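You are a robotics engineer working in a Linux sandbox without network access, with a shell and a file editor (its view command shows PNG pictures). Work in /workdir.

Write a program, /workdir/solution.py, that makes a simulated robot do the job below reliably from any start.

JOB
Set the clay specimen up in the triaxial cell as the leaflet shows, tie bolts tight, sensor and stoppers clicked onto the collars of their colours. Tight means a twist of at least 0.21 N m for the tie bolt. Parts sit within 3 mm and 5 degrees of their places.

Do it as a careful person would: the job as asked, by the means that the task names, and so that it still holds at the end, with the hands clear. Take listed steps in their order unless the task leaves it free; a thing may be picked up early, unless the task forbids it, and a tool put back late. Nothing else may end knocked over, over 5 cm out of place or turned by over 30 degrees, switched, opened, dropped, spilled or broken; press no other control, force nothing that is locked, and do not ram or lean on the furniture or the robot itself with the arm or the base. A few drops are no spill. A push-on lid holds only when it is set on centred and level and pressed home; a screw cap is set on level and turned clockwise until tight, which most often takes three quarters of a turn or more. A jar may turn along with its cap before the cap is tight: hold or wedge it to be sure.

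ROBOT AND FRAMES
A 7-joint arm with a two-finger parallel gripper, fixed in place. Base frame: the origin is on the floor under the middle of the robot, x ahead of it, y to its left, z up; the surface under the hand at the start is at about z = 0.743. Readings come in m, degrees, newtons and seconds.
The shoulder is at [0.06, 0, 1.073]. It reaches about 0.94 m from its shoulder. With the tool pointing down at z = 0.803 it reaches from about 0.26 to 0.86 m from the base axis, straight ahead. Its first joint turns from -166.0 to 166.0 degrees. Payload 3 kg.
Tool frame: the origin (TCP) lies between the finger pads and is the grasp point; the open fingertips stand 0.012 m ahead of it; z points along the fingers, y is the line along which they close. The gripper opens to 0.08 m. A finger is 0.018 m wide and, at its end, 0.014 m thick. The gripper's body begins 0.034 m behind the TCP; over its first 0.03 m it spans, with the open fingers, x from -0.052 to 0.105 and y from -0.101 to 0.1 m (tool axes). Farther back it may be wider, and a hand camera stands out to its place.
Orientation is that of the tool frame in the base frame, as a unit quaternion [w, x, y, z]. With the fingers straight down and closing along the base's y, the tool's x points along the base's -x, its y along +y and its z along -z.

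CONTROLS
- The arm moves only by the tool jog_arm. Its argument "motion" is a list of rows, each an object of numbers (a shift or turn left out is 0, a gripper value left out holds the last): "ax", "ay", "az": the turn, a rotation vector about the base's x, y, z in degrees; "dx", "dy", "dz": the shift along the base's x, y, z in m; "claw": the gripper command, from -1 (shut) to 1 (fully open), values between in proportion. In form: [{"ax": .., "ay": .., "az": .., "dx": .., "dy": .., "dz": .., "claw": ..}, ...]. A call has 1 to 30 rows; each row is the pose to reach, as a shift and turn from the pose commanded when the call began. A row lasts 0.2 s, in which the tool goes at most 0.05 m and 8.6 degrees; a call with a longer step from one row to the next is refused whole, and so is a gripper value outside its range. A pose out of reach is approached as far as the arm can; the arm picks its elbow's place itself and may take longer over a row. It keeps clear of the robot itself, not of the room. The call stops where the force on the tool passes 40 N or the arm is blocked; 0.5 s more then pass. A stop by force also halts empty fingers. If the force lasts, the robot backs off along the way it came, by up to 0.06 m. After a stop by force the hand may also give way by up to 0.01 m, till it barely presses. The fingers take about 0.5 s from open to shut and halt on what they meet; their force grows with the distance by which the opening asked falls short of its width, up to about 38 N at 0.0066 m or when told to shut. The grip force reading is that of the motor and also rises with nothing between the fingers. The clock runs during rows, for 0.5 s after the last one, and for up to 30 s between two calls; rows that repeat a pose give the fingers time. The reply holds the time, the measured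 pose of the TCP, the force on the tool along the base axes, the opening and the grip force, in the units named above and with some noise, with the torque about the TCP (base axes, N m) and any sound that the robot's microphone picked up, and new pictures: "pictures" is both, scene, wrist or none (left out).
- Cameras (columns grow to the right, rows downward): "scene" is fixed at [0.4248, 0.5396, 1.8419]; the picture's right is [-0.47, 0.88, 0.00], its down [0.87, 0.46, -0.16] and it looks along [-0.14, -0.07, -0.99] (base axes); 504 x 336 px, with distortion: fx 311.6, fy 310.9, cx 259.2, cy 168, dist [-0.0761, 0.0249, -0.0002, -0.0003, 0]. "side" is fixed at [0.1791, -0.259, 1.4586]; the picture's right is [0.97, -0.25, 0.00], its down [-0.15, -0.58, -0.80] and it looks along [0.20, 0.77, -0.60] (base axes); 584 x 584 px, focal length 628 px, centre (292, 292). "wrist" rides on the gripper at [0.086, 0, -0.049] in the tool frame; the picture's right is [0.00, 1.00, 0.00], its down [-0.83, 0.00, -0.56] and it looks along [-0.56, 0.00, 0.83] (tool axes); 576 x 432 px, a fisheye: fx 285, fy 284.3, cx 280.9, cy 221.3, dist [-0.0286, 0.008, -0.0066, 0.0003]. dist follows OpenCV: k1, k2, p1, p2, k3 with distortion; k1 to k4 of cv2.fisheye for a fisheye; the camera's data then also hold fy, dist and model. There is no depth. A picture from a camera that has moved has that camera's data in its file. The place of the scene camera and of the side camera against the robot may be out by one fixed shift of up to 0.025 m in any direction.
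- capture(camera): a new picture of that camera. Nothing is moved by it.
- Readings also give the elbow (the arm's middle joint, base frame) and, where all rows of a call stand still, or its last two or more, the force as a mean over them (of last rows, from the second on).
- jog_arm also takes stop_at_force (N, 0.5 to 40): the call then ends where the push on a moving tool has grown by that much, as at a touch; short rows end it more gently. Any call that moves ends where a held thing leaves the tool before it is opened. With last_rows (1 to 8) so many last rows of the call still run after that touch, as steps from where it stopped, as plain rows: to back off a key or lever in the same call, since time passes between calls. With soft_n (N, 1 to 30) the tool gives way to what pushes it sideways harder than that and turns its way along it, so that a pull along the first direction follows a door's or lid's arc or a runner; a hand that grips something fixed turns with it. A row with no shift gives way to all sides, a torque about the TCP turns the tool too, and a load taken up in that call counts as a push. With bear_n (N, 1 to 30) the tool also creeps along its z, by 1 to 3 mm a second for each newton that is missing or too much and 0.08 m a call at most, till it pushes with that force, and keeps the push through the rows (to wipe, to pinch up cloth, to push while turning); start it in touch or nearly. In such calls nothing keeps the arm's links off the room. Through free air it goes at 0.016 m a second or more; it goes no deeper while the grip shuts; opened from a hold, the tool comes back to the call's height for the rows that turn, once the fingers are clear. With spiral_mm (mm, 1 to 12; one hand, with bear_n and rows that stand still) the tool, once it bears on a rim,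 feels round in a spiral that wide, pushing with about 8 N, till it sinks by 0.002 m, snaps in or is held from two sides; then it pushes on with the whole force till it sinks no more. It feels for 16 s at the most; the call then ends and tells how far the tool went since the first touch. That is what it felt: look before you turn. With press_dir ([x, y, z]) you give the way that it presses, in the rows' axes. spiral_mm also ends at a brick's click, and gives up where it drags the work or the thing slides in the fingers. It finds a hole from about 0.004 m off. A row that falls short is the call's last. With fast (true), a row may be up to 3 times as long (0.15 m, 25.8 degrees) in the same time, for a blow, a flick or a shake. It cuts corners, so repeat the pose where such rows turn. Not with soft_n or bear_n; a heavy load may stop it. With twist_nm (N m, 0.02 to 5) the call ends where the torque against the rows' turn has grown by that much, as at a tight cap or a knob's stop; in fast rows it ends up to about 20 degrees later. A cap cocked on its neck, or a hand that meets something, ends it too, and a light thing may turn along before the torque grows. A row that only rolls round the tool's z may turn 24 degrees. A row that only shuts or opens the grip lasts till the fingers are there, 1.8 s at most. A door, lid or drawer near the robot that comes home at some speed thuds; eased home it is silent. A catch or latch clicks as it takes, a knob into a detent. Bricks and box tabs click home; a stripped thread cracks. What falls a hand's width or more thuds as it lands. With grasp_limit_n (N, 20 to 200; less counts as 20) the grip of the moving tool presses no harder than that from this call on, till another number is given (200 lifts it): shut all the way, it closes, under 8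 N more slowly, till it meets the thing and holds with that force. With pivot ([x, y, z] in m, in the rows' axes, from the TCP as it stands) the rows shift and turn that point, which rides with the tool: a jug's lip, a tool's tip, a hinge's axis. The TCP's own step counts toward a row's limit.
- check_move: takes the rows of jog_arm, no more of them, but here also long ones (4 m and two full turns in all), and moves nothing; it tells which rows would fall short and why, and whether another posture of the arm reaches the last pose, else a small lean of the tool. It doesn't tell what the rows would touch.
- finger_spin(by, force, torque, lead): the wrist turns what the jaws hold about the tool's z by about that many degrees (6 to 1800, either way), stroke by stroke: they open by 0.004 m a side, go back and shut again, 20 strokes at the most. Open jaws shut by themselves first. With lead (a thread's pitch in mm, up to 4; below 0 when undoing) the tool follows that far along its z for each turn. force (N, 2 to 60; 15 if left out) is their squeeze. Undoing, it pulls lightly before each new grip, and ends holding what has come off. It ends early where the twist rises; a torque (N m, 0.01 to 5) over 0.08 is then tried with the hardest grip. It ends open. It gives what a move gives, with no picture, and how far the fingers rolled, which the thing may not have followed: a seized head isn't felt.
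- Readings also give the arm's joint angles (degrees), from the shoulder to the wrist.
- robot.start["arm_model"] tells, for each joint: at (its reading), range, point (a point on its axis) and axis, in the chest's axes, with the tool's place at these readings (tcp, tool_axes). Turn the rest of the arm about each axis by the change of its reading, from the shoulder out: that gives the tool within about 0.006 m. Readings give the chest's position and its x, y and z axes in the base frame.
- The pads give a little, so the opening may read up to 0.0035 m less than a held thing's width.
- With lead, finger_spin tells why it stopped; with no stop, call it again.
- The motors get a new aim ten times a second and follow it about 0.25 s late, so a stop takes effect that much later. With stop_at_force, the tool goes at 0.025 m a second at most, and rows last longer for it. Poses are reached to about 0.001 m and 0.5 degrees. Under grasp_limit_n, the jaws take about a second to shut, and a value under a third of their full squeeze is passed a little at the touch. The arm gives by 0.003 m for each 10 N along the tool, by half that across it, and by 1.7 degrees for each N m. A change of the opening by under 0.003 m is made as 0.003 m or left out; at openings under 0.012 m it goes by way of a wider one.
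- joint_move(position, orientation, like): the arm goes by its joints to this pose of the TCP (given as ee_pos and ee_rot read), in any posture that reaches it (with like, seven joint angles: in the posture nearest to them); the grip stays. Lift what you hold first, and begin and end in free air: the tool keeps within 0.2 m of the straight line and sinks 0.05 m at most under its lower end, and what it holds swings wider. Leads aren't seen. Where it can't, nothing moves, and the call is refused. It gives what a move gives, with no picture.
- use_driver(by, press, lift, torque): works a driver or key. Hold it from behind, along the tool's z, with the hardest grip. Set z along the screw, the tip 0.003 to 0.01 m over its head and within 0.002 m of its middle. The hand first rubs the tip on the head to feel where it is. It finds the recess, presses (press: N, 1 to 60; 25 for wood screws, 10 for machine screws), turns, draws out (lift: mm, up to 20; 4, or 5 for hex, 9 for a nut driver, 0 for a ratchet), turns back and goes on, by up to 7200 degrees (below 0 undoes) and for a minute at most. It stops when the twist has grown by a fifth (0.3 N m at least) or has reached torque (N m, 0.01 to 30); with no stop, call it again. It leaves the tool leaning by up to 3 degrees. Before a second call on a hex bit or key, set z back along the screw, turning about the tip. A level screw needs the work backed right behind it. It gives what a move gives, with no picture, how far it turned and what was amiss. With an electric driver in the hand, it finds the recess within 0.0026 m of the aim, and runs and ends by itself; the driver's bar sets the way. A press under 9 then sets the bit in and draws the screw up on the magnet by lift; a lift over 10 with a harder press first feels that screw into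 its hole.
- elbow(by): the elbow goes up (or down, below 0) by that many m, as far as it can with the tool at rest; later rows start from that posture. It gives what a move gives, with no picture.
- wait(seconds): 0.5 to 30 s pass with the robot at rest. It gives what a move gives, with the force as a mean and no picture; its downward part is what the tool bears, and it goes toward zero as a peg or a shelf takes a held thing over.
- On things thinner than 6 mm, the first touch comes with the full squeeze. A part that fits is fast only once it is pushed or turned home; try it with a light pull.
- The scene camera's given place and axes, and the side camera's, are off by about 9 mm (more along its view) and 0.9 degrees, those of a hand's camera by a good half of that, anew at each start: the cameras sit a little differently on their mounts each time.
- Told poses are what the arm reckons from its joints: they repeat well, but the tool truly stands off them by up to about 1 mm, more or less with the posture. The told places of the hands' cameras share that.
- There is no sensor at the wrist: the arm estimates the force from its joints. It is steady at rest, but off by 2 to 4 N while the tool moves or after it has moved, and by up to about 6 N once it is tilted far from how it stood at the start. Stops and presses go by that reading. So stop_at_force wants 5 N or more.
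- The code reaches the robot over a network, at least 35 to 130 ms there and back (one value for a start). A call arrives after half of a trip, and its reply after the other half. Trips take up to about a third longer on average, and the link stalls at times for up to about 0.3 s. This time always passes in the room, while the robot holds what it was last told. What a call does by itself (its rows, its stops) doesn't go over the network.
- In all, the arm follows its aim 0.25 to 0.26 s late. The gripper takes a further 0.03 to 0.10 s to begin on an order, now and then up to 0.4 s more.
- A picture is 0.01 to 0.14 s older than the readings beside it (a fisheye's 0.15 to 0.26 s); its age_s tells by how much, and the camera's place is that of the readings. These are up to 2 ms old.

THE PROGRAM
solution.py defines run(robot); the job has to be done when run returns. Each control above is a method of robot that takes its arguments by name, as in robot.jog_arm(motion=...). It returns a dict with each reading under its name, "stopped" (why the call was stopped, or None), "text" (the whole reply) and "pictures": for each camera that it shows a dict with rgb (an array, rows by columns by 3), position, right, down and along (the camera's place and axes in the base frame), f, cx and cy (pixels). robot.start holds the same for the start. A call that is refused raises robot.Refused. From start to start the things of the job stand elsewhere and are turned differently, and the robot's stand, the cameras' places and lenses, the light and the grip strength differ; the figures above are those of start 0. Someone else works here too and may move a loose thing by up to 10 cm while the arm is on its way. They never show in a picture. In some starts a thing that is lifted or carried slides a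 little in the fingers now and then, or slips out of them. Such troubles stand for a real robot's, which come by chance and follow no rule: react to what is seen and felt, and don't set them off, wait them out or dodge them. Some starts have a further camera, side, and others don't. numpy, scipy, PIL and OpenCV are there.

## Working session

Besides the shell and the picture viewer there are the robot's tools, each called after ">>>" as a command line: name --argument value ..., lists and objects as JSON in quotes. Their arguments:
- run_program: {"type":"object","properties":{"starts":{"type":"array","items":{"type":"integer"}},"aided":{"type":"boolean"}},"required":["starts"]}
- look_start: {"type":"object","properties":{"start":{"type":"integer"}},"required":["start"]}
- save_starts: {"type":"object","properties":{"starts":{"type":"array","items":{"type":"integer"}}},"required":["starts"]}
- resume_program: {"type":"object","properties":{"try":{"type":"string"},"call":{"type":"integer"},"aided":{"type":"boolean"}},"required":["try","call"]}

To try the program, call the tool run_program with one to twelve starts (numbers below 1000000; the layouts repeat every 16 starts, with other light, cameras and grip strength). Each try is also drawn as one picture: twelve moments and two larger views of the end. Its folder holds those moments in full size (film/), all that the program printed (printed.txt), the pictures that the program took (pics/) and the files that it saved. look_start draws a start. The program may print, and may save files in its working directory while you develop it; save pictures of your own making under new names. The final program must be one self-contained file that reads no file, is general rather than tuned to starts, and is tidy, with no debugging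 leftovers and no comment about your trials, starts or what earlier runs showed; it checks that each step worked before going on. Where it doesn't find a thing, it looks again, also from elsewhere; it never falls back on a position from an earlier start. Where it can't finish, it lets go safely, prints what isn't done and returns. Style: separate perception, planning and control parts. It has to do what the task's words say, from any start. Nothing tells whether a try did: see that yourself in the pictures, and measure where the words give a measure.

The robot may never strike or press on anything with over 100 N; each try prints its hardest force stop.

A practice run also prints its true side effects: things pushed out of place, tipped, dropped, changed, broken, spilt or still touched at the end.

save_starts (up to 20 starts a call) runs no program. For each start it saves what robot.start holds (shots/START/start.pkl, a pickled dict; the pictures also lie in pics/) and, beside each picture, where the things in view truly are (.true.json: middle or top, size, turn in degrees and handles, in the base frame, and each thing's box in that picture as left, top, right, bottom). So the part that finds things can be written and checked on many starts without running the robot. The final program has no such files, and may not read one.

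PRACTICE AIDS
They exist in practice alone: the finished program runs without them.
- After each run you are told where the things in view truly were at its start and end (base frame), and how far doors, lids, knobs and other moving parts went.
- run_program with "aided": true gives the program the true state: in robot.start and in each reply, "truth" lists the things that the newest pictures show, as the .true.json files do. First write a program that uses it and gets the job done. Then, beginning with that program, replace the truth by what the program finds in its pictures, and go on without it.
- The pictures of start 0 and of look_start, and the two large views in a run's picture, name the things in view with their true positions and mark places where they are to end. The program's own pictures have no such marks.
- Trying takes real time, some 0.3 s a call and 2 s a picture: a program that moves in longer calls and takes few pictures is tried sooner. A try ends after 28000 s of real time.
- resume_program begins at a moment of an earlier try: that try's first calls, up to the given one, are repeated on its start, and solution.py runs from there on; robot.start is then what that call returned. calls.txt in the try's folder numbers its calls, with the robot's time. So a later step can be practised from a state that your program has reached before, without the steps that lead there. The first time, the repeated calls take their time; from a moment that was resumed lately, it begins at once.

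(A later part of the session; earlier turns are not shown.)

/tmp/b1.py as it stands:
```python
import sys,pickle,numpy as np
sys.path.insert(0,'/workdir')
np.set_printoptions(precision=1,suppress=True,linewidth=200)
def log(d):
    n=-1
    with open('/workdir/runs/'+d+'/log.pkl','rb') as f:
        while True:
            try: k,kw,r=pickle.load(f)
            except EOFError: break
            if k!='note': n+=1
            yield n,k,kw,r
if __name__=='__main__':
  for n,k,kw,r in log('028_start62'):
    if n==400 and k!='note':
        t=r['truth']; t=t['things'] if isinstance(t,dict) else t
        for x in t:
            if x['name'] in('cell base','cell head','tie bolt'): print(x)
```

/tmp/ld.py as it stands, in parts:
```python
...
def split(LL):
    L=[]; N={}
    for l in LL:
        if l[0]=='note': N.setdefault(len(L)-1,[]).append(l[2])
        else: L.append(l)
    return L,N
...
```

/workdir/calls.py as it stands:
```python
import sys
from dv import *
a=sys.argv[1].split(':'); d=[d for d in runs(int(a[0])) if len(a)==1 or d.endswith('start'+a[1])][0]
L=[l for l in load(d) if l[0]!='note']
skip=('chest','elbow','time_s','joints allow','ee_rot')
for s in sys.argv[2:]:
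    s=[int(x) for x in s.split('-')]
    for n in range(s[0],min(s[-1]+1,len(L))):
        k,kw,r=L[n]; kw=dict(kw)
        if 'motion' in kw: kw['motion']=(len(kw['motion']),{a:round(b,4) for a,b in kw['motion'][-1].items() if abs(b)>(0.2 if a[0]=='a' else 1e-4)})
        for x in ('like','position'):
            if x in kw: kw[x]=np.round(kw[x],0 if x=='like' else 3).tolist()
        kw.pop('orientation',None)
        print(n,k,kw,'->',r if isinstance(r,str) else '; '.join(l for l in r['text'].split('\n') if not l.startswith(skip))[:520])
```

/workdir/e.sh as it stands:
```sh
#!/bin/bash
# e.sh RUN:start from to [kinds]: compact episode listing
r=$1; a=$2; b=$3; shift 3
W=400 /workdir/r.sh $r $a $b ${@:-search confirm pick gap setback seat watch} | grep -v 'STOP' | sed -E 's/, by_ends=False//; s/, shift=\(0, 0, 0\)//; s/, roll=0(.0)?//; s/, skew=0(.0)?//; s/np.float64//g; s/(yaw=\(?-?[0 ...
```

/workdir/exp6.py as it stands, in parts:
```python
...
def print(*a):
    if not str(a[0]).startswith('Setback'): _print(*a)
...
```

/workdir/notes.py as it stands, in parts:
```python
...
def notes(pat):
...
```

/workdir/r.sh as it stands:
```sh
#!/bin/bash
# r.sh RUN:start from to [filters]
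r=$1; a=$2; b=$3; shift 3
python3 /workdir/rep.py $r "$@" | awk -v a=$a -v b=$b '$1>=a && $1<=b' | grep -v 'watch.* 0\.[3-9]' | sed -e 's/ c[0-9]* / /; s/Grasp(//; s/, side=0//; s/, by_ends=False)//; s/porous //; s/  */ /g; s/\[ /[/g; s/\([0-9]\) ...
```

```bash
cd /workdir && ./e.sh 30:79 0 2000 step setback 2>&1 | tail -8
```

```text
534 t1575 step set the blue stopper in 
592 t1669 step set the pressure sensor in 
615 REFUSED joint_move it found no way there; nothing moved
658 t1766 step set the red stopper in 
771 t1926 SB red stopper did not go down
771 t1926 step check the cell 
792 t1963 step set the red stopper in 
876 t2091 step check the cell 
```

```bash
cd /workdir && W=170 ./e.sh 30:79 658 876 step setback pick gap set park down click 'in hand' slid confirm search seat 2>&1 | head -90
```

```text
658 t1766 seat pressure sensor err [0.9 -0.9 0.3] tilt 0.4/0 0.597 [-0.1 0.3 0.4] 0.377
658 t1766 step set the red stopper in 
660 t1770 pick red stopper yaw=-20, pitch=-48, hold=27, c [22 39 -5 117 33 69 14]
664 t1776 confirm red stopper err [-0.1 -1.4 0.3] tilt 90.0/90 0.689
666 t1780 confirm red stopper err [-0 -0.9 0.3] tilt 90.0/90 0.804
668 t1782 gap red stopper 0.0208 39.3
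671 t1785 set red stopper [44 28 6 129 90 33 -146]
682 t1803 down red stopper [0.3 -0 14 ] True [0.0, 3.5, 1.6]
687 t1810 down red stopper [0.3 0.1 14 ] True [0.3, 4.4, 2.7]
692 t1817 down red stopper [0 0.5 14.1] True [-0.6, 3.5, 0.7]
697 t1824 down red stopper [0.2 0.3 14.1] True [-0.2, 3.9, 1.6]
702 t1831 down red stopper [0.4 0.1 14.1] True [-0.3, 3.6, 0.2]
707 t1838 down red stopper [-0.8 0.5 11.7] True [-2.2, 5.0, 0.3]
712 t1845 down red stopper [0.3 0.2 13.8] True [-0.9, 3.1, 1.4]
717 t1852 down red stopper [0.7 -0.2 13.9] True [-0.5, 4.0, -0.2]
722 t1859 down red stopper [-0.4 -0.4 14 ] True [-1.8, 3.5, 1.5]
727 t1866 down red stopper [0.7 0.2 14.2] True [-1.8, 4.3, 0.3]
732 t1873 down red stopper [0.3 0.4 14 ] True [-0.4, 4.4, -0.2]
737 t1880 down red stopper [-0.2 -0.4 11.3] True [-0.7, 3.9, 0.3]
742 t1887 down red stopper [0.5 0.1 13.9] True [-0.3, 4.5, -0.1]
747 t1894 down red stopper [-0.1 1.8 11.2] True [-0.3, 5.8, -0.5]
752 t1900 down red stopper [-0.4 -0.2 14 ] True [0.3, 3.7, -0.9]
757 t1907 down red stopper [1.2 -0.2 14.1] True [0.1, 3.6, -2.2]
762 t1914 down red stopper [-1.3 0.7 12.3] True [-2.1, 3.6, 0.5]
767 t1921 down red stopper [0.2 -0.1 14 ] True [-0.4, 3.7, -0.1]
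771 t1926 SB red stopper did not go down
771 t1926 step check the cell 
771 t1926 park red stopper [0.44 0.25 0.74] [37 48 -1 97 -2 83 -3]
783 t1948 down red stopper [-0.1 0.4 -0 ] False [-2.3, 0.3, -0.2]
792 t1963 seat steel ball err [1.1 -1.1 -0.6] tilt 0.0/7 0.41 [0 0 0] 0
792 t1963 step set the red stopper in 
801 t1978 search red stopper err [1.1 -1.3 0.3] tilt 90.0/90 0.651 None
803 t1985 pick red stopper yaw=40, pitch=-48, hold=27, c [37 49 -1 97 -2 83 -3]
807 t1991 confirm red stopper err [1.1 -1.6 0.3] tilt 90.0/90 0.709
809 t1995 confirm red stopper err [0.9 -1.4 0.3] tilt 90.0/90 0.765
811 t1997 gap red stopper 0.0208 39.1
814 t2000 set red stopper [45 28 8 129 109 26 -148]
827 t2019 down red stopper [-0.8 0.9 12.6] True [-2.2, 8.0, 2.2]
832 t2026 down red stopper [-0.6 0.9 12.8] True [0.2, 5.6, 1.7]
837 t2032 down red stopper [0.6 0.5 14.1] True [1.5, 5.3, 1.2]
842 t2039 down red stopper [-0.7 0.4 12.1] True [0.8, 3.7, 0.6]
847 t2046 down red stopper [0.7 -0.2 13.9] True [0.8, 3.2, 0.7]
852 t2052 down red stopper [-0.1 -0.2 13 ] True [0.2, 4.8, 0.8]
857 t2059 down red stopper [-0.1 0.1 14.4] True [0.1, 4.7, 0.6]
862 t2067 down red stopper [0.1 1 1.1] False [0.6, 8.0, 3.3]
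863 t2068 click red stopper 792 [-0.6, 6.6, 10.5] None
864 t2069 click red stopper 791 [-1.0, 6.2, 16.5] snap
876 t2091 seat red stopper err [1.1 -0.4 0.1] tilt 0.8/0 0.665 [0.1 0.9 0.1] 0.775
876 t2091 step check the cell 
```

```bash
cd /workdir && cat r.sh; W=200 ./r.sh 30:79 666 876 'in hand' down | cut -c1-170 | head -90; python3 calls.py 30:79 678-712 | cut -c1-260
```

```text
#!/bin/bash
# r.sh RUN:start from to [filters]
r=$1; a=$2; b=$3; shift 3
python3 /workdir/rep.py $r "$@" | awk -v a=$a -v b=$b '$1>=a && $1<=b' | grep -v 'watch.* 0\.[3-9]' | sed -e 's/ c[0-9]* / /; s/Grasp(//; s/, side=0//; s/, by_ends=False)//; s/porous //; s/  */ /g; s/\[ /[/g; s/\([0-9]\)\.\([] ]\)/\1\2/g' | cut -c1-${W:-160}
669 t1783 in hand red stopper err [-0 -0.6 0.3] tilt 90.0/90 -1 moved [-0.1 -0 -0 ] 0.5
671 t1785 in hand red stopper err [-0.1 -1.4 -3.9] tilt 90.0/90 0.657 moved [-0.1 -0.3 -3.7] 1.6
676 t1795 in hand red stopper err [-0.5 3.8 -0.6] tilt 0.1/1 0.829 moved [-0 -0 0.1] 0.1
678 t1797 in hand red stopper err [-0.2 3.8 -0.5] tilt 0.1/1 0.842 moved [-0 -0 -0] 0.1
680 t1800 in hand red stopper err [-0.2 3.6 -0.8] tilt 0.4/1 0.806 moved [0 -0 0] 0.1
682 t1803 down red stopper [0.3 -0 14 ] True [0.0, 3.5, 1.6]
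683 t1804 in hand red stopper err [-1.3 4 -0.1] tilt 0.7/1 0.773 moved [-0.6 -0.2 -0.1] 0.7
685 t1807 in hand red stopper err [-0.8 3.9 -0.3] tilt 1.0/1 0.77 moved [-0.1 -0 0.1] 0.3
687 t1810 down red stopper [0.3 0.1 14 ] True [0.3, 4.4, 2.7]
688 t1811 in hand red stopper err [-1.5 3.5 -0 ] tilt 0.4/0 0.776 moved [0.1 0 0 ] 0.3
690 t1814 in hand red stopper err [-1.7 3.3 -0.2] tilt 0.4/0 0.75 moved [-0 -0 0.1] 0.0
692 t1817 down red stopper [0 0.5 14.1] True [-0.6, 3.5, 0.7]
693 t1818 in hand red stopper err [-0.8 3.1 -0.2] tilt 0.3/1 0.772 moved [0 0 0] 0.1
695 t1821 in hand red stopper err [-1.6 3 -0.1] tilt 0.3/1 0.819 moved [0 -0 0] 0.0
697 t1824 down red stopper [0.2 0.3 14.1] True [-0.2, 3.9, 1.6]
698 t1825 in hand red stopper err [-1.2 3.3 -0.1] tilt 0.2/1 0.775 moved [0 -0 -0] 0.0
700 t1828 in hand red stopper err [-1 3.4 -0.9] tilt 0.2/1 0.781 moved [-0 -0 -0] 0.0
702 t1831 down red stopper [0.4 0.1 14.1] True [-0.3, 3.6, 0.2]
703 t1832 in hand red stopper err [-1.1 3.3 -0.4] tilt 0.2/1 0.78 moved [0 -0 -0] 0.1
705 t1835 in hand red stopper err [-1.4 3.2 -0.2] tilt 0.2/1 0.794 moved [-0 -0 0] 0.0
707 t1838 down red stopper [-0.8 0.5 11.7] True [-2.2, 5.0, 0.3]
708 t1839 in hand red stopper err [-0.7 3.9 -0.1] tilt 0.3/1 0.777 moved [0.1 0 -0 ] 0.1
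710 t1842 in hand red stopper err [-1.4 2.9 -0.3] tilt 0.2/1 0.767 moved [-0 -0 -0] 0.1
712 t1845 down red stopper [0.3 0.2 13.8] True [-0.9, 3.1, 1.4]
713 t1846 in hand red stopper err [-1.6 3.2 -0.2] tilt 0.3/1 0.793 moved [-0 -0 0] 0.0
715 t1849 in hand red stopper err [-0.8 3.3 -0.1] tilt 0.4/1 0.789 moved [-0.1 -0 0 ] 0.1
717 t1852 down red stopper [0.7 -0.2 13.9] True [-0.5, 4.0, -0.2]
718 t1853 in hand red stopper err [-1.1 3.1 -0.1] tilt 0.2/1 0.775 moved [0 -0 -0] 0.0
720 t1856 in hand red stopper err [-1.1 2.7 -0.3] tilt 0.2/1 0.792 moved [0 -0 0] 0.1
722 t1859 down red stopper [-0.4 -0.4 14 ] True [-1.8, 3.5, 1.5]
723 t1860 in hand red stopper err [-0.9 3.3 -0.1] tilt 0.3/1 0.781 moved [0.1 0 0 ] 0.3
725 t1863 in hand red stopper err [-0.9 3.5 -0.1] tilt 0.3/1 0.762 moved [-0 -0 0] 0.0
727 t1866 down red stopper [0.7 0.2 14.2] True [-1.8, 4.3, 0.3]
728 t1867 in hand red stopper err [-1.2 3.5 -0.1] tilt 0.1/1 0.769 moved [0.1 0 -0 ] 0.1
730 t1870 in hand red stopper err [-1.4 3.5 -0.4] tilt 0.1/1 0.812 moved [-0 -0 -0] 0.0
732 t1873 down red stopper [0.3 0.4 14 ] True [-0.4, 4.4, -0.2]
733 t1874 in hand red stopper err [-1.8 2.9 -0.1] tilt 0.5/1 0.768 moved [0 -0 -0] 0.0
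735 t1877 in hand red stopper err [-1.5 3.7 -0.5] tilt 0.3/1 0.809 moved [-0.1 -0 0 ] 0.2
737 t1880 down red stopper [-0.2 -0.4 11.3] True [-0.7, 3.9, 0.3]
738 t1881 in hand red stopper err [-0.7 3.7 -0.7] tilt 0.4/1 0.782 moved [0 0 0] 0.0
740 t1884 in hand red stopper err [-1.3 3.1 -0.7] tilt 0.5/1 0.806 moved [-0 -0 -0] 0.1
742 t1887 down red stopper [0.5 0.1 13.9] True [-0.3, 4.5, -0.1]
743 t1888 in hand red stopper err [-0.7 3.7 -0.2] tilt 0.1/1 0.799 moved [0.1 0 -0 ] 0.0
745 t1890 in hand red stopper err [-0.9 3.8 -0.2] tilt 0.0/1 0.795 moved [-0 -0 0] 0.1
747 t1894 down red stopper [-0.1 1.8 11.2] True [-0.3, 5.8, -0.5]
748 t1895 in hand red stopper err [-1.4 3 -0.6] tilt 0.3/0 0.801 moved [0.1 0 0 ] 0.1
750 t1897 in hand red stopper err [-1 2.7 -0.1] tilt 0.0/1 0.78 moved [-0 -0 -0] 0.1
752 t1900 down red stopper [-0.4 -0.2 14 ] True [0.3, 3.7, -0.9]
753 t1901 in hand red stopper err [-1.2 3.2 0 ] tilt 0.2/1 0.798 moved [0.1 0 -0 ] 0.2
755 t1904 in hand red stopper err [-1.3 3.2 -0.3] tilt 0.1/1 0.792 moved [-0 -0 -0] 0.1
757 t1907 down red stopper [1.2 -0.2 14.1] True [0.1, 3.6, -2.2]
758 t1908 in hand red stopper err [-0.6 3.5 -0 ] tilt 0.2/1 0.735 moved [0 -0 0] 0.1
760 t1911 in hand red stopper err [-1.3 3 -0.1] tilt 0.3/1 0.793 moved [-0 -0 0] 0.1
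762 t1914 down red stopper [-1.3 0.7 12.3] True [-2.1, 3.6, 0.5]
763 t1915 in hand red stopper err [-0.6 2.9 -1.1] tilt 0.6/1 0.795 moved [-0 -0 -0] 0.1
765 t1918 in hand red stopper err [-0.8 3.3 -0.9] tilt 0.6/1 0.81 moved [-0 -0 0] 0.3
767 t1921 down red stopper [0.2 -0.1 14 ] True [-0.4, 3.7, -0.1]
768 t1922 in hand red stopper err [-1 3.3 -0.1] tilt 0.2/0 0.74 moved [0 -0 0] 0.1
770 t1924 in hand red stopper err [-1.3 3.2 -0.2] tilt 0.2/0 0.807 moved [0 -0 0] 0.0
777 t1940 in hand red stopper err [-0.2 -0.8 -0.5] tilt 90.0/90 0.798 moved [0.2 -0.3 3 ] 0.2
779 t1942 in hand red stopper err [0.4 -1.2 0 ] tilt 90.0/90 0.755 moved [0 -0.1 0.2] 0.1
781 t1945 in hand red stopper err [0.9 -1.7 -0.3] tilt 90.2/90 0.725 moved [-0 -0 0.1] 0.0
783 t1948 down red stopper [-0.1 0.4 -0 ] False [-2.3, 0.3, -0.2]
812 t1998 in hand red stopper err [0.9 -1.1 -0.7] tilt 90.0/90 -1 moved [0.1 0 0 ] 0.3
814 t2000 in hand red stopper err [0.5 -0.5 -0.1] tilt 90.0/90 0.687 moved [0 -0.1 0.3] 0.2
821 t2011 in hand red stopper err [0.3 0.7 -0.9] tilt 0.3/0 0.68 moved [-0.2 -0 -0 ] 0.1
823 t2013 in hand red stopper err [0.5 0.5 -0.1] tilt 0.4/0 0.748 moved [-0.2 -0 0.1] 0.1
825 t2015 in hand red stopper err [0.8 0.8 -0.3] tilt 0.2/0 0.719 moved [-0 0 0] 0.1
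827 t2019 down red stopper [-0.8 0.9 12.6] True [-2.2, 8.0, 2.2]
828 t2020 in hand red stopper err [0.2 0.5 -0.3] tilt 0.1/0 0.727 moved [-0 0 0] 0.0
830 t2022 in hand red stopper err [0.8 0.1 -0.1] tilt 0.2/0 0.703 moved [0.1 0 -0 ] 0.0
832 t2026 down red stopper [-0.6 0.9 12.8] True [0.2, 5.6, 1.7]
833 t2027 in hand red stopper err [0.3 0.4 -0.4] tilt 0.3/0 0.657 moved [-0.2 -0 0 ] 0.2
835 t2029 in hand red stopper err [1 0.9 -0.4] tilt 0.2/0 0.684 moved [0 0 0] 0.0
837 t2032 down red stopper [0.6 0.5 14.1] True [1.5, 5.3, 1.2]
838 t2033 in hand red stopper err [0.5 0.8 0 ] tilt 0.2/0 0.697 moved [0 0 -0] 0.0
840 t2036 in hand red stopper err [0.2 0.4 -0.1] tilt 0.1/0 0.674 moved [0 0 -0] 0.1
842 t2039 down red stopper [-0.7 0.4 12.1] True [0.8, 3.7, 0.6]
843 t2040 in hand red stopper err [-0.2 0.6 0.1] tilt 0.4/0 0.663 moved [0 -0 -0] 0.2
845 t2043 in hand red stopper err [-0.1 0.4 -0.2] tilt 0.5/1 0.689 moved [0 -0 -0] 0.0
847 t2046 down red stopper [0.7 -0.2 13.9] True [0.8, 3.2, 0.7]
848 t2047 in hand red stopper err [-0 0.8 -0.1] tilt 0.5/0 0.687 moved [-0 -0 -0] 0.1
850 t2049 in hand red stopper err [0.9 1 -0.4] tilt 0.7/0 0.683 moved [0 -0 0] 0.2
852 t2052 down red stopper [-0.1 -0.2 13 ] True [0.2, 4.8, 0.8]
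853 t2053 in hand red stopper err [0.6 1.1 0 ] tilt 0.5/0 0.713 moved [-0 -0 0] 0.5
855 t2056 in hand red stopper err [0.7 1 -0 ] tilt 0.9/0 0.724 moved [0 -0 0] 0.3
857 t2059 down red stopper [-0.1 0.1 14.4] True [0.1, 4.7, 0.6]
858 t2060 in hand red stopper err [0.6 0.9 0 ] tilt 0.4/1 0.707 moved [-0 -0 -0] 0.0
860 t2062 in hand red stopper err [0.3 0.7 -0.4] tilt 0.8/1 0.724 moved [-0 -0 -0] 0.5
862 t2067 down red stopper [0.1 1 1.1] False [0.6, 8.0, 3.3]
678 jog_arm {'motion': (2, {}), 'pictures': 'wrist'} -> ee_pos: [0.3706, 0.4376, 0.8158]; ft_force: [-0.3, 2.6, 0.6]; mean force: [-0.18, 2.63, 0.73]; wrist_torque: [-0.38, -0.22, 0.05]; finger_gap: 0.0208; gripper_force: 39.4; joint angles: [41.0, 24.4, 8.8, 
679 jog_arm {'motion': (1, {'dx': 0.0004, 'dy': -0.0003, 'dz': -0.0057})} -> ee_pos: [0.3714, 0.4378, 0.8103]; ft_force: [-1.5, 3.4, 0.9]; wrist_torque: [-0.46, -0.24, -0.07]; finger_gap: 0.0208; gripper_force: 39.0; joint angles: [41.2, 25.2, 8.7, 130.3, 86.7
680 jog_arm {'motion': (2, {}), 'pictures': 'wrist'} -> ee_pos: [0.3712, 0.4378, 0.8105]; ft_force: [-1.4, 3.2, 1.0]; mean force: [-1.28, 3.22, 0.99]; wrist_torque: [-0.38, -0.3, -0.06]; finger_gap: 0.0208; gripper_force: 38.7; joint angles: [41.2, 25.2, 8.7, 
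681 jog_arm {'motion': (1, {'dx': -0.0003, 'dy': -0.0005, 'ax': 0.3478, 'ay': 0.2307})} -> ee_pos: [0.372, 0.4367, 0.81]; ft_force: [-0.8, 3.6, 1.0]; wrist_torque: [-0.52, -0.17, 0.07]; finger_gap: 0.0208; gripper_force: 38.8; joint angles: [40.8, 25.2, 8.7, 1
682 jog_arm {'motion': (13, {'dx': -0.0011, 'dy': 0.0006, 'dz': -0.0199}), 'stop_at_force': 7} -> ee_pos: [0.3712, 0.4373, 0.8051]; ft_force: [0.0, 3.5, 1.6]; wrist_torque: [-0.49, -0.2, 0.04]; finger_gap: 0.0208; gripper_force: 39.3; joint angles: [42.5, 25.9
683 jog_arm {'motion': (2, {}), 'pictures': 'wrist'} -> ee_pos: [0.3711, 0.4374, 0.8051]; ft_force: [-0.1, 3.8, 1.7]; mean force: [0.03, 3.71, 1.54]; wrist_torque: [-0.52, -0.21, 0.05]; finger_gap: 0.0208; gripper_force: 39.1; joint angles: [42.5, 25.9, 7.2, 1
684 jog_arm {'motion': (1, {'dz': 0.005})} -> ee_pos: [0.3709, 0.4371, 0.8099]; ft_force: [-0.1, 4.4, 0.2]; wrist_torque: [-0.45, -0.11, -0.01]; finger_gap: 0.0208; gripper_force: 39.4; joint angles: [42.5, 25.1, 7.2, 130.4, 87.6, 32.8, -142.7]
685 jog_arm {'motion': (2, {}), 'pictures': 'wrist'} -> ee_pos: [0.3711, 0.4373, 0.81]; ft_force: [-0.1, 4.4, 0.2]; mean force: [-0.07, 4.51, 0.18]; wrist_torque: [-0.44, -0.11, 0.0]; finger_gap: 0.0208; gripper_force: 39.2; joint angles: [42.5, 25.2, 7.2, 130
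686 jog_arm {'motion': (1, {'dx': 0.001, 'dy': 0.0005, 'ax': -0.4478, 'ay': 0.9309, 'az': -0.2055})} -> ee_pos: [0.3718, 0.4378, 0.81]; ft_force: [0.7, 4.2, 1.0]; wrist_torque: [-0.64, -0.09, 0.07]; finger_gap: 0.0208; gripper_force: 38.6; joint angles: [42.5,
687 jog_arm {'motion': (13, {'dx': 0.0003, 'dz': -0.0199, 'az': 0.3279}), 'stop_at_force': 7} -> ee_pos: [0.3724, 0.4379, 0.8051]; ft_force: [0.3, 4.4, 2.7]; wrist_torque: [-0.68, -0.13, 0.04]; finger_gap: 0.0208; gripper_force: 38.5; joint angles: [42.3, 26.1
688 jog_arm {'motion': (2, {}), 'pictures': 'wrist'} -> ee_pos: [0.3723, 0.438, 0.8051]; ft_force: [0.3, 4.5, 2.4]; mean force: [0.19, 4.45, 2.26]; wrist_torque: [-0.68, -0.12, 0.05]; finger_gap: 0.0208; gripper_force: 38.6; joint angles: [42.3, 26.1, 7.1, 129
689 jog_arm {'motion': (1, {'dz': 0.005})} -> ee_pos: [0.3721, 0.4377, 0.8098]; ft_force: [-0.4, 4.6, 0.8]; wrist_torque: [-0.43, -0.28, -0.07]; finger_gap: 0.0208; gripper_force: 38.4; joint angles: [42.3, 25.3, 7.1, 130.1, 86.7, 33.3, -141.1]
690 jog_arm {'motion': (2, {}), 'pictures': 'wrist'} -> ee_pos: [0.3722, 0.4378, 0.81]; ft_force: [-0.5, 4.5, 1.0]; mean force: [-0.32, 4.6, 1.01]; wrist_torque: [-0.43, -0.29, -0.07]; finger_gap: 0.0208; gripper_force: 38.9; joint angles: [42.3, 25.3, 7.1, 13
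691 jog_arm {'motion': (1, {'dx': 0.0006, 'dy': -0.0016, 'ax': -0.3479, 'ay': 0.234, 'az': 0.2515})} -> ee_pos: [0.3721, 0.4355, 0.81]; ft_force: [-0.1, 4.5, 0.4]; wrist_torque: [-0.48, -0.05, 0.0]; finger_gap: 0.0208; gripper_force: 39.2; joint angles: [42.4,
692 jog_arm {'motion': (13, {'dx': 0.0007, 'dy': 0.0007, 'dz': -0.0199, 'ax': 0.3628, 'az': -0.2337}), 'stop_at_force': 7} -> ee_pos: [0.3728, 0.4367, 0.8052]; ft_force: [-0.6, 3.5, 0.7]; wrist_torque: [-0.36, -0.19, -0.03]; finger_gap: 0.0208; gripper_force: 
693 jog_arm {'motion': (2, {}), 'pictures': 'wrist'} -> ee_pos: [0.3728, 0.4367, 0.8052]; ft_force: [-0.8, 3.5, 0.4]; mean force: [-0.72, 3.37, 0.47]; wrist_torque: [-0.37, -0.22, -0.03]; finger_gap: 0.0208; gripper_force: 39.1; joint angles: [42.2, 26.1, 7.0,
694 jog_arm {'motion': (1, {'dz': 0.005})} -> ee_pos: [0.3723, 0.4357, 0.8093]; ft_force: [-0.4, 3.1, -0.4]; wrist_torque: [-0.37, -0.14, -0.03]; finger_gap: 0.0208; gripper_force: 38.7; joint angles: [42.2, 25.3, 7.0, 130.2, 85.0, 33.4, -139.9]
695 jog_arm {'motion': (2, {}), 'pictures': 'wrist'} -> ee_pos: [0.3724, 0.4357, 0.8101]; ft_force: [-0.2, 3.3, -0.5]; mean force: [-0.3, 3.36, -0.59]; wrist_torque: [-0.31, -0.16, -0.05]; finger_gap: 0.0208; gripper_force: 39.2; joint angles: [42.2, 25.2, 7.0
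696 jog_arm {'motion': (1, {'dx': -0.0008, 'dy': 0.0037, 'ax': 0.3152, 'az': -0.3148})} -> ee_pos: [0.372, 0.4396, 0.8098]; ft_force: [0.2, 4.1, 0.4]; wrist_torque: [-0.37, -0.21, 0.13]; finger_gap: 0.0208; gripper_force: 38.6; joint angles: [42.2, 25.5, 7.3, 
697 jog_arm {'motion': (13, {'dx': -0.0004, 'dy': -0.0002, 'dz': -0.0198}), 'stop_at_force': 7} -> ee_pos: [0.3718, 0.4397, 0.8051]; ft_force: [-0.2, 3.9, 1.6]; wrist_torque: [-0.5, -0.17, 0.06]; finger_gap: 0.0208; gripper_force: 39.3; joint angles: [42.1, 26
698 jog_arm {'motion': (2, {}), 'pictures': 'wrist'} -> ee_pos: [0.3718, 0.4397, 0.8051]; ft_force: [-0.5, 3.8, 1.1]; mean force: [-0.43, 3.82, 1.11]; wrist_torque: [-0.5, -0.2, 0.05]; finger_gap: 0.0208; gripper_force: 39.0; joint angles: [42.1, 26.3, 7.4, 12
699 jog_arm {'motion': (1, {'dz': 0.005})} -> ee_pos: [0.3716, 0.4397, 0.8095]; ft_force: [-0.1, 3.6, -0.5]; wrist_torque: [-0.35, -0.02, -0.05]; finger_gap: 0.0208; gripper_force: 39.1; joint angles: [42.1, 25.6, 7.4, 129.8, 86.0, 33.3, -140.1]
700 jog_arm {'motion': (2, {}), 'pictures': 'wrist'} -> ee_pos: [0.3716, 0.4397, 0.8095]; ft_force: [-0.1, 3.5, -0.7]; mean force: [-0.11, 3.62, -0.61]; wrist_torque: [-0.34, -0.01, -0.05]; finger_gap: 0.0208; gripper_force: 39.3; joint angles: [42.1, 25.6, 7.
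701 jog_arm {'motion': (1, {'dx': 0.0017, 'dy': -0.005})} -> ee_pos: [0.3732, 0.4344, 0.8102]; ft_force: [-0.1, 4.2, -0.2]; wrist_torque: [-0.37, -0.13, 0.02]; finger_gap: 0.0208; gripper_force: 38.6; joint angles: [41.7, 25.2, 7.2, 130.4, 85.8, 33.7, -140.4]
702 jog_arm {'motion': (13, {'dx': 0.0001, 'dy': 0.0003, 'dz': -0.0201, 'az': 0.2253}), 'stop_at_force': 7} -> ee_pos: [0.3737, 0.4348, 0.8052]; ft_force: [-0.3, 3.6, 0.2]; wrist_torque: [-0.36, -0.16, -0.06]; finger_gap: 0.0208; gripper_force: 39.6; joint ang
703 jog_arm {'motion': (2, {}), 'pictures': 'wrist'} -> ee_pos: [0.3737, 0.4348, 0.8052]; ft_force: [-0.5, 3.5, -0.4]; mean force: [-0.32, 3.53, -0.34]; wrist_torque: [-0.34, -0.16, -0.07]; finger_gap: 0.0208; gripper_force: 39.2; joint angles: [41.6, 26.0, 7.
704 jog_arm {'motion': (1, {'dz': 0.005})} -> ee_pos: [0.3733, 0.4347, 0.8098]; ft_force: [0.1, 4.1, -1.1]; wrist_torque: [-0.37, -0.09, -0.01]; finger_gap: 0.0208; gripper_force: 39.2; joint angles: [41.6, 25.3, 7.3, 130.3, 85.7, 33.6, -140.4]
705 jog_arm {'motion': (2, {}), 'pictures': 'wrist'} -> ee_pos: [0.3735, 0.4348, 0.8099]; ft_force: [0.1, 4.2, -1.1]; mean force: [0.15, 4.11, -1.06]; wrist_torque: [-0.38, -0.1, -0.01]; finger_gap: 0.0208; gripper_force: 38.7; joint angles: [41.6, 25.3, 7.3, 
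706 jog_arm {'motion': (1, {'dx': -0.0025, 'dy': 0.0063})} -> ee_pos: [0.3713, 0.441, 0.8101]; ft_force: [0.0, 2.9, -1.2]; wrist_torque: [-0.17, -0.17, 0.01]; finger_gap: 0.0208; gripper_force: 39.0; joint angles: [42.2, 25.6, 7.6, 129.7, 84.9, 33.0, -139.4]
707 jog_arm {'motion': (13, {'dx': -0.0003, 'dz': -0.02, 'ax': 0.2722, 'ay': 0.2459, 'az': -0.3948}), 'stop_at_force': 7} -> ee_pos: [0.3702, 0.4416, 0.8028]; ft_force: [-2.2, 5.0, 0.3]; wrist_torque: [-0.36, -0.21, 0.01]; finger_gap: 0.0208; gripper_force: 38
708 jog_arm {'motion': (2, {}), 'pictures': 'wrist'} -> ee_pos: [0.3702, 0.4411, 0.8031]; ft_force: [-3.0, 5.8, 0.7]; mean force: [-2.69, 5.59, 0.61]; wrist_torque: [-0.32, -0.21, -0.03]; finger_gap: 0.0208; gripper_force: 39.3; joint angles: [41.9, 26.6, 7.9,
709 jog_arm {'motion': (1, {'dz': 0.005})} -> ee_pos: [0.3708, 0.4405, 0.808]; ft_force: [-2.1, 3.2, -0.8]; wrist_torque: [-0.26, -0.34, -0.13]; finger_gap: 0.0208; gripper_force: 39.3; joint angles: [41.9, 25.8, 7.9, 129.7, 85.9, 32.9, -140.2]
710 jog_arm {'motion': (2, {}), 'pictures': 'wrist'} -> ee_pos: [0.3705, 0.4407, 0.8079]; ft_force: [-2.2, 3.2, -0.6]; mean force: [-2.21, 3.2, -0.56]; wrist_torque: [-0.27, -0.34, -0.14]; finger_gap: 0.0208; gripper_force: 39.2; joint angles: [41.9, 25.8, 7.9
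711 jog_arm {'motion': (1, {'dx': 0.0034, 'dy': -0.003, 'ay': 0.2669})} -> ee_pos: [0.3747, 0.4378, 0.8078]; ft_force: [-2.0, 3.6, 0.4]; wrist_torque: [-0.53, -0.28, -0.05]; finger_gap: 0.0208; gripper_force: 38.6; joint angles: [41.6, 25.9, 7.5, 129.5, 84.6, 
712 jog_arm {'motion': (12, {'dx': -0.0008, 'dy': -0.0001, 'dz': -0.0177, 'ay': -0.2371}), 'stop_at_force': 7} -> ee_pos: [0.3742, 0.4379, 0.8049]; ft_force: [-0.9, 3.1, 1.4]; wrist_torque: [-0.39, -0.31, -0.1]; finger_gap: 0.0208; gripper_force: 39.3; joint a
```

```bash
cd /workdir && cat notes.py && cat > /tmp/d1.py <<'E'
import sys; sys.path.insert(0,'/workdir')
from notes import notes
import collections
for pat in ('024*','028*','029*','030*'):
    N=notes(pat)
    for run,ns in (N.items() if isinstance(N,dict) else N):
        seq=collections.OrderedDict()
        for n in ns:
            if n[0]=='down' if isinstance(n[0],str) else False:
                seq.setdefault(n[1],[]).append(float(n[3][0][2]))
        print(run[-14:], {k.split()[-2][:3]+k.split()[-1][:3]:v for k,v in seq.items() if len([x for x in v if x>2.6])>(1 if 'piston' in k else 0)})
E
python3 /tmp/d1.py | cut -c1-400
```

```text
# notes(runpattern) -> {dir: [(call, time, note)]} cached without pictures
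import glob,os,pickle
def notes(pat):
    out={}
    os.makedirs('/tmp/N',exist_ok=True)
    for d in sorted(glob.glob('/workdir/runs/'+pat)):
        c='/tmp/N/'+os.path.basename(d)
        if not os.path.exists(c):
            if not os.path.exists(d+'/log.pkl'): continue
            L=[]; n=-1; t=0
            with open(d+'/log.pkl','rb') as f:
                while True:
                    try: k,kw,r=pickle.load(f)
                    except EOFError: break
                    if k=='note': L.append((n,t,r))
                    else:
                        n+=1
                        if isinstance(r,dict): t=r['time_s']
            pickle.dump(L,open(c,'wb'))
        out[os.path.basename(d)]=pickle.load(open(c,'rb'))
    return out
024_start32 {}
024_start33 {}
024_start34 {}
024_start35 {}
024_start36 {}
024_start37 {}
024_start38 {}
024_start39 {}
028_start60 {}
028_start61 {}
028_start62 {}
028_start63 {}
028_start64 {}
028_start65 {}
028_start66 {}
028_start67 {}
029_start60 {}
029_start62 {}
029_start66 {}
029_start68 {}
029_start69 {}
029_start70 {}
029_start71 {}
029_start72 {}
030_start60 {}
030_start73 {}
030_start74 {}
030_start75 {}
030_start76 {}
030_start77 {}
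030_start78 {}
030_start79 {}
```

```bash
cd /workdir && cat > /tmp/d1.py <<'E'
import sys; sys.path.insert(0,'/workdir')
from notes import notes
import collections
for pat in sys.argv[1:]:
    for run,ns in notes(pat+'*').items():
        seq=collections.OrderedDict()
        for c,t,n in ns:
            if n[0]=='down':
                seq.setdefault(n[1],[]).append(float(n[3][0][2]))
        print(run[1:].replace('_start',':'), {k.split()[-2][:3]+k.split()[-1][:3]:v for k,v in seq.items() if len([x for x in v if x>(47.2 if 'piston' in k else 5 if 'stop' in k or 'sens' in k else 2.6)])>0})
E
python3 /tmp/d1.py 024 028 029 030| cut -c1-400
```

```text
24:32 {'presen': [-0.8, 13.5, 13.6, 1.4]}
24:33 {}
24:34 {'blusto': [-1.0, 12.1, 11.9, 1.2], 'presen': [-0.4, 12.8, 13.5, 11.2, 13.5, 0.6], 'redsto': [11.0, 11.2, 13.3, 11.4, 13.4, 12.2, 13.4, 0.5]}
24:35 {'bol3': [13.8, -1.2, 0.0]}
24:36 {'blusto': [11.1, 11.1, 12.1, 13.8, 13.4, 13.9, 11.9, 12.5, 13.4, 11.4, 13.7, 13.3, 13.6, 13.8, 13.5, 10.1, 13.4, 12.0, 0.5, 2.2], 'presen': [14.3, 12.3, 14.5, 1.7]}
24:37 {}
24:38 {'redsto': [11.9, 1.5]}
24:39 {'blusto': [12.1, 1.3]}
28:60 {}
28:61 {}
28:62 {'bol3': [-0.4, 3.9, 4.3, 8.8, 5.1, -0.9]}
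28:63 {}
28:64 {'redsto': [14.0, 14.2, 14.0, 11.4, 14.0, 12.1, 14.2, 12.1, 14.0, 14.0, 13.9, 12.8, 14.0, 1.0]}
28:65 {'redsto': [0.0, 11.7, 1.3]}
28:66 {}
28:67 {'presen': [11.9, 11.5, 1.5], 'redsto': [11.8, 12.0, 12.9, 12.8, 14.6, 14.5, 13.1, 1.7]}
29:60 {}
29:62 {'blusto': [12.0, 1.8]}
29:66 {'bol1': [34.9, 35.1, 35.6, 35.4, 35.6, 35.6, 35.5, 35.6, 34.7, 34.7, 34.6, 34.9, 34.7, 34.7, 34.6, 34.3, 34.4, 34.4, -0.2, -1.6, 0.2], 'redsto': [12.2, 12.5, 1.6]}
29:68 {}
29:69 {'redsto': [-0.9, 5.2, 4.5]}
29:70 {}
29:71 {'redsto': [11.0, 11.5, 12.0, 12.2, 13.7, 12.8, 13.6, 1.4]}
29:72 {}
30:60 {}
30:73 {'presen': [0.0, 13.3, 12.3, 3.0]}
30:74 {'blusto': [-1.0, 11.9, 1.1]}
30:75 {'blusto': [11.8, 11.4, 1.2]}
30:76 {'presen': [12.4, 1.5]}
30:77 {'redsto': [14.4, 14.5, 14.5, 12.5, 14.6, 12.3, 14.3, 14.4, 14.4, 14.3, 14.4, 11.7, 14.6, 1.8]}
30:78 {}
30:79 {'blusto': [14.1, 14.4, 14.3, 1.4], 'presen': [12.0, 1.7], 'redsto': [14.0, 14.0, 14.1, 14.1, 14.1, 11.7, 13.8, 13.9, 14.0, 14.2, 14.0, 11.3, 13.9, 11.2, 14.0, 14.1, 12.3, 14.0, -0.0, 12.6, 12.8, 14.1, 12.1, 13.9, 13.0, 14.4, 1.1]}
```

```bash
cd /workdir && cat rep.py | head -60; cat /tmp/g1.py; cat replay.py | head -50
```

```text
import sys
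from dv import *
exec(open('src/a_base.py').read())
np.set_printoptions(suppress=True,linewidth=200,precision=2)
MID={'porous disc':3.15,'clay specimen':38,'top platen':8,'cell wall':65,'cell head':21,'tie bolt':88,'loading piston':44.5,'steel ball':8,'blue stopper':19,'red stopper':19,'pressure sensor':26}
def tname(n): return next((k for k in list(MID)+['cell base','parts holder'] if k in n),n)
def report(d,flt=None):
    L=load(d); cur=[]; n=0; t=0
    for k,kw,r in L:
        if k!='note':
            n+=k!='start'
            if isinstance(r,dict):
                t=r.get('time_s',t)
                if r.get('pictures') and r.get('truth'): cur=r['truth']
                if r.get('stopped') and 'stop_at_force' not in kw: print(n,'   STOP',k,r['stopped'][:150])
            else: print(n,'   REFUSED',k,r[:200])
            continue
        kind,name,T,rest,cpu=r; s=''
        if kind=='step': rest=()
        if flt and not any(f in name or f==kind for f in flt): continue
        if T is not None:
            tn=tname(name); c=apply(T,[0,-.021,.023] if tn=='cell base' else [0,0,MID.get(tn,22.5)*MM])
            xs=[x for x in cur if x['name']==tn]
            if xs:
                x=min(xs,key=lambda x:np.linalg.norm(c-x['centre'])); tc=np.array(x['centre'])
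                if tn=='cell head': tc=tc-0.0095*direction(x['yaw']+90)
                s='err %s tilt %.1f/%s'%(((c-tc)/MM).round(1),tilt(T),x['tilt'])
                if tn in('cell head','cell base'): s+=' yaw %.1f'%wrap(heading(T[:3,0])-x['yaw'],120)
        o=[]
        for x in rest:
            if isinstance(x,np.ndarray) and x.shape==(4,4) and T is None: pass
            elif isinstance(x,np.ndarray) and x.shape==(4,4): o.append('moved %s %.1f'%(((T[:3,3]-x[:3,3])/MM).round(1),angle_between(T[:3,2],x[:3,2])))
            elif isinstance(x,float): o.append('%.3g'%x)
            else: o.append(str(x)[:110])
        print(n,'t%d c%d'%(t,cpu),kind,name,s,*o)
if __name__=='__main__':
    a=sys.argv[1].split(':')
    for d in runs(int(a[0])):
        if len(a)==1 or d.split('start')[1] in a[1].split(','): print('==',d); report(d,sys.argv[2:])
# replay in-hand tracking of an episode with the current find_grip: run, from call (after take), to call
exec(open('/tmp/ld.py').read()); sys.path.insert(0,'/tmp')
from b1 import log
np.set_printoptions(precision=1,suppress=True)
S=None; last=None; out=[]
for n,k,kw,r in log(sys.argv[1]):
    if k!='note':
        if isinstance(r,dict) and r.get('pictures'): last=r
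        continue
    if r[0]=='step': st=r[3][0]
    if r[0]=='in hand' and sys.argv[2] in r[1]:
        p=last['pictures']['wrist']
        if p['rgb'].ndim<3: p['rgb']=cv2.imdecode(p['rgb'],1)
        if r[3][0]==-1:
            S,N=scene_of(dict(state=st)); part=N[r[1]]; v=mkview(S,last); S.held,S.glances,S.grip=part,[],inverse(v.tool)@r[2]; part.pose=None; c=0; print('\n',n,r[1],end=': ')
        elif (c:=c+1)<5:
            v=mkview(S,last); S.measure_grip(v); T=v.tool@S.grip
            print('%.1f>%.1f'%(np.linalg.norm(terr(r[1],r[2],last['truth'])),np.linalg.norm(terr(r[1],T,last['truth']))),end=' ')
# exec this; replay(dir, upto) -> job ; VIEWS = [(call, view)], NOTES
import sys; sys.path.insert(0,'/workdir')
from dv import *
import time,traceback
exec(compile(''.join(open(f).read() for f in sorted(glob.glob('/workdir/src/*.py'))),'/workdir/solution.py','exec'))
np.set_printoptions(suppress=True,linewidth=200,precision=3)
class End(BaseException): pass
class Fake:
    class Refused(Exception): pass
    def __init__(s,L,upto): s.L=[l for l in L if l[0]!='note']; s.start=s.L[0][2]; s.n=0; s.upto=upto
    def __getattr__(s,name):
        def call(**kw):
            if s.n+1>=len(s.L) or s.n>=s.upto: raise End
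            if s.L[s.n+1][0]!=name or ('pictures' in kw)!=('pictures' in s.L[s.n+1][1]): print('diverged at',s.n+1); raise End
            s.n+=1; r=s.L[s.n][2]
            if isinstance(r,str): raise s.Refused(r)
            return r
        return call
NOTES=[]; VIEWS=[]
def note(*a): NOTES.append(a)
def mkview(scene,r):
    q=r['ee_rot']; v=scene.view(r['pictures']['wrist'],pose(r['ee_pos'],Rotation.from_quat(q[1:]+q[:1]).as_matrix()),r['finger_gap']); v.raw=r['pictures']['wrist']['rgb']; v.truth=r.get('truth'); return v
def replay(d,upto=10**9):
    f=Fake(load(d),upto); job=Job(f); look=job.look; VIEWS.clear(); NOTES.clear()
    def l():
        v=look(); v.raw=job.arm.reply['pictures']['wrist']['rgb']; v.call=f.n; VIEWS.append(v); return v
    job.look=l
    try: job.do()
    except End: pass
    except Exception: traceback.print_exc()
    return job
def crop(v,P,items,scale=4,half=(35,30),hidden=()):
    u=v.project(np.asarray(P)).astype(int); u=np.clip(u,0,[575,431])
    im=draw(v,v.raw,items,scale=scale,box='all',hidden=hidden)[::-1,::-1]; w,h=half[0]*scale,half[1]*scale
    return np.pad(im,((h,h),(w,w),(0,0)))[u[1]*scale:u[1]*scale+2*h,u[0]*scale:u[0]*scale+2*w][::-1,::-1]
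```

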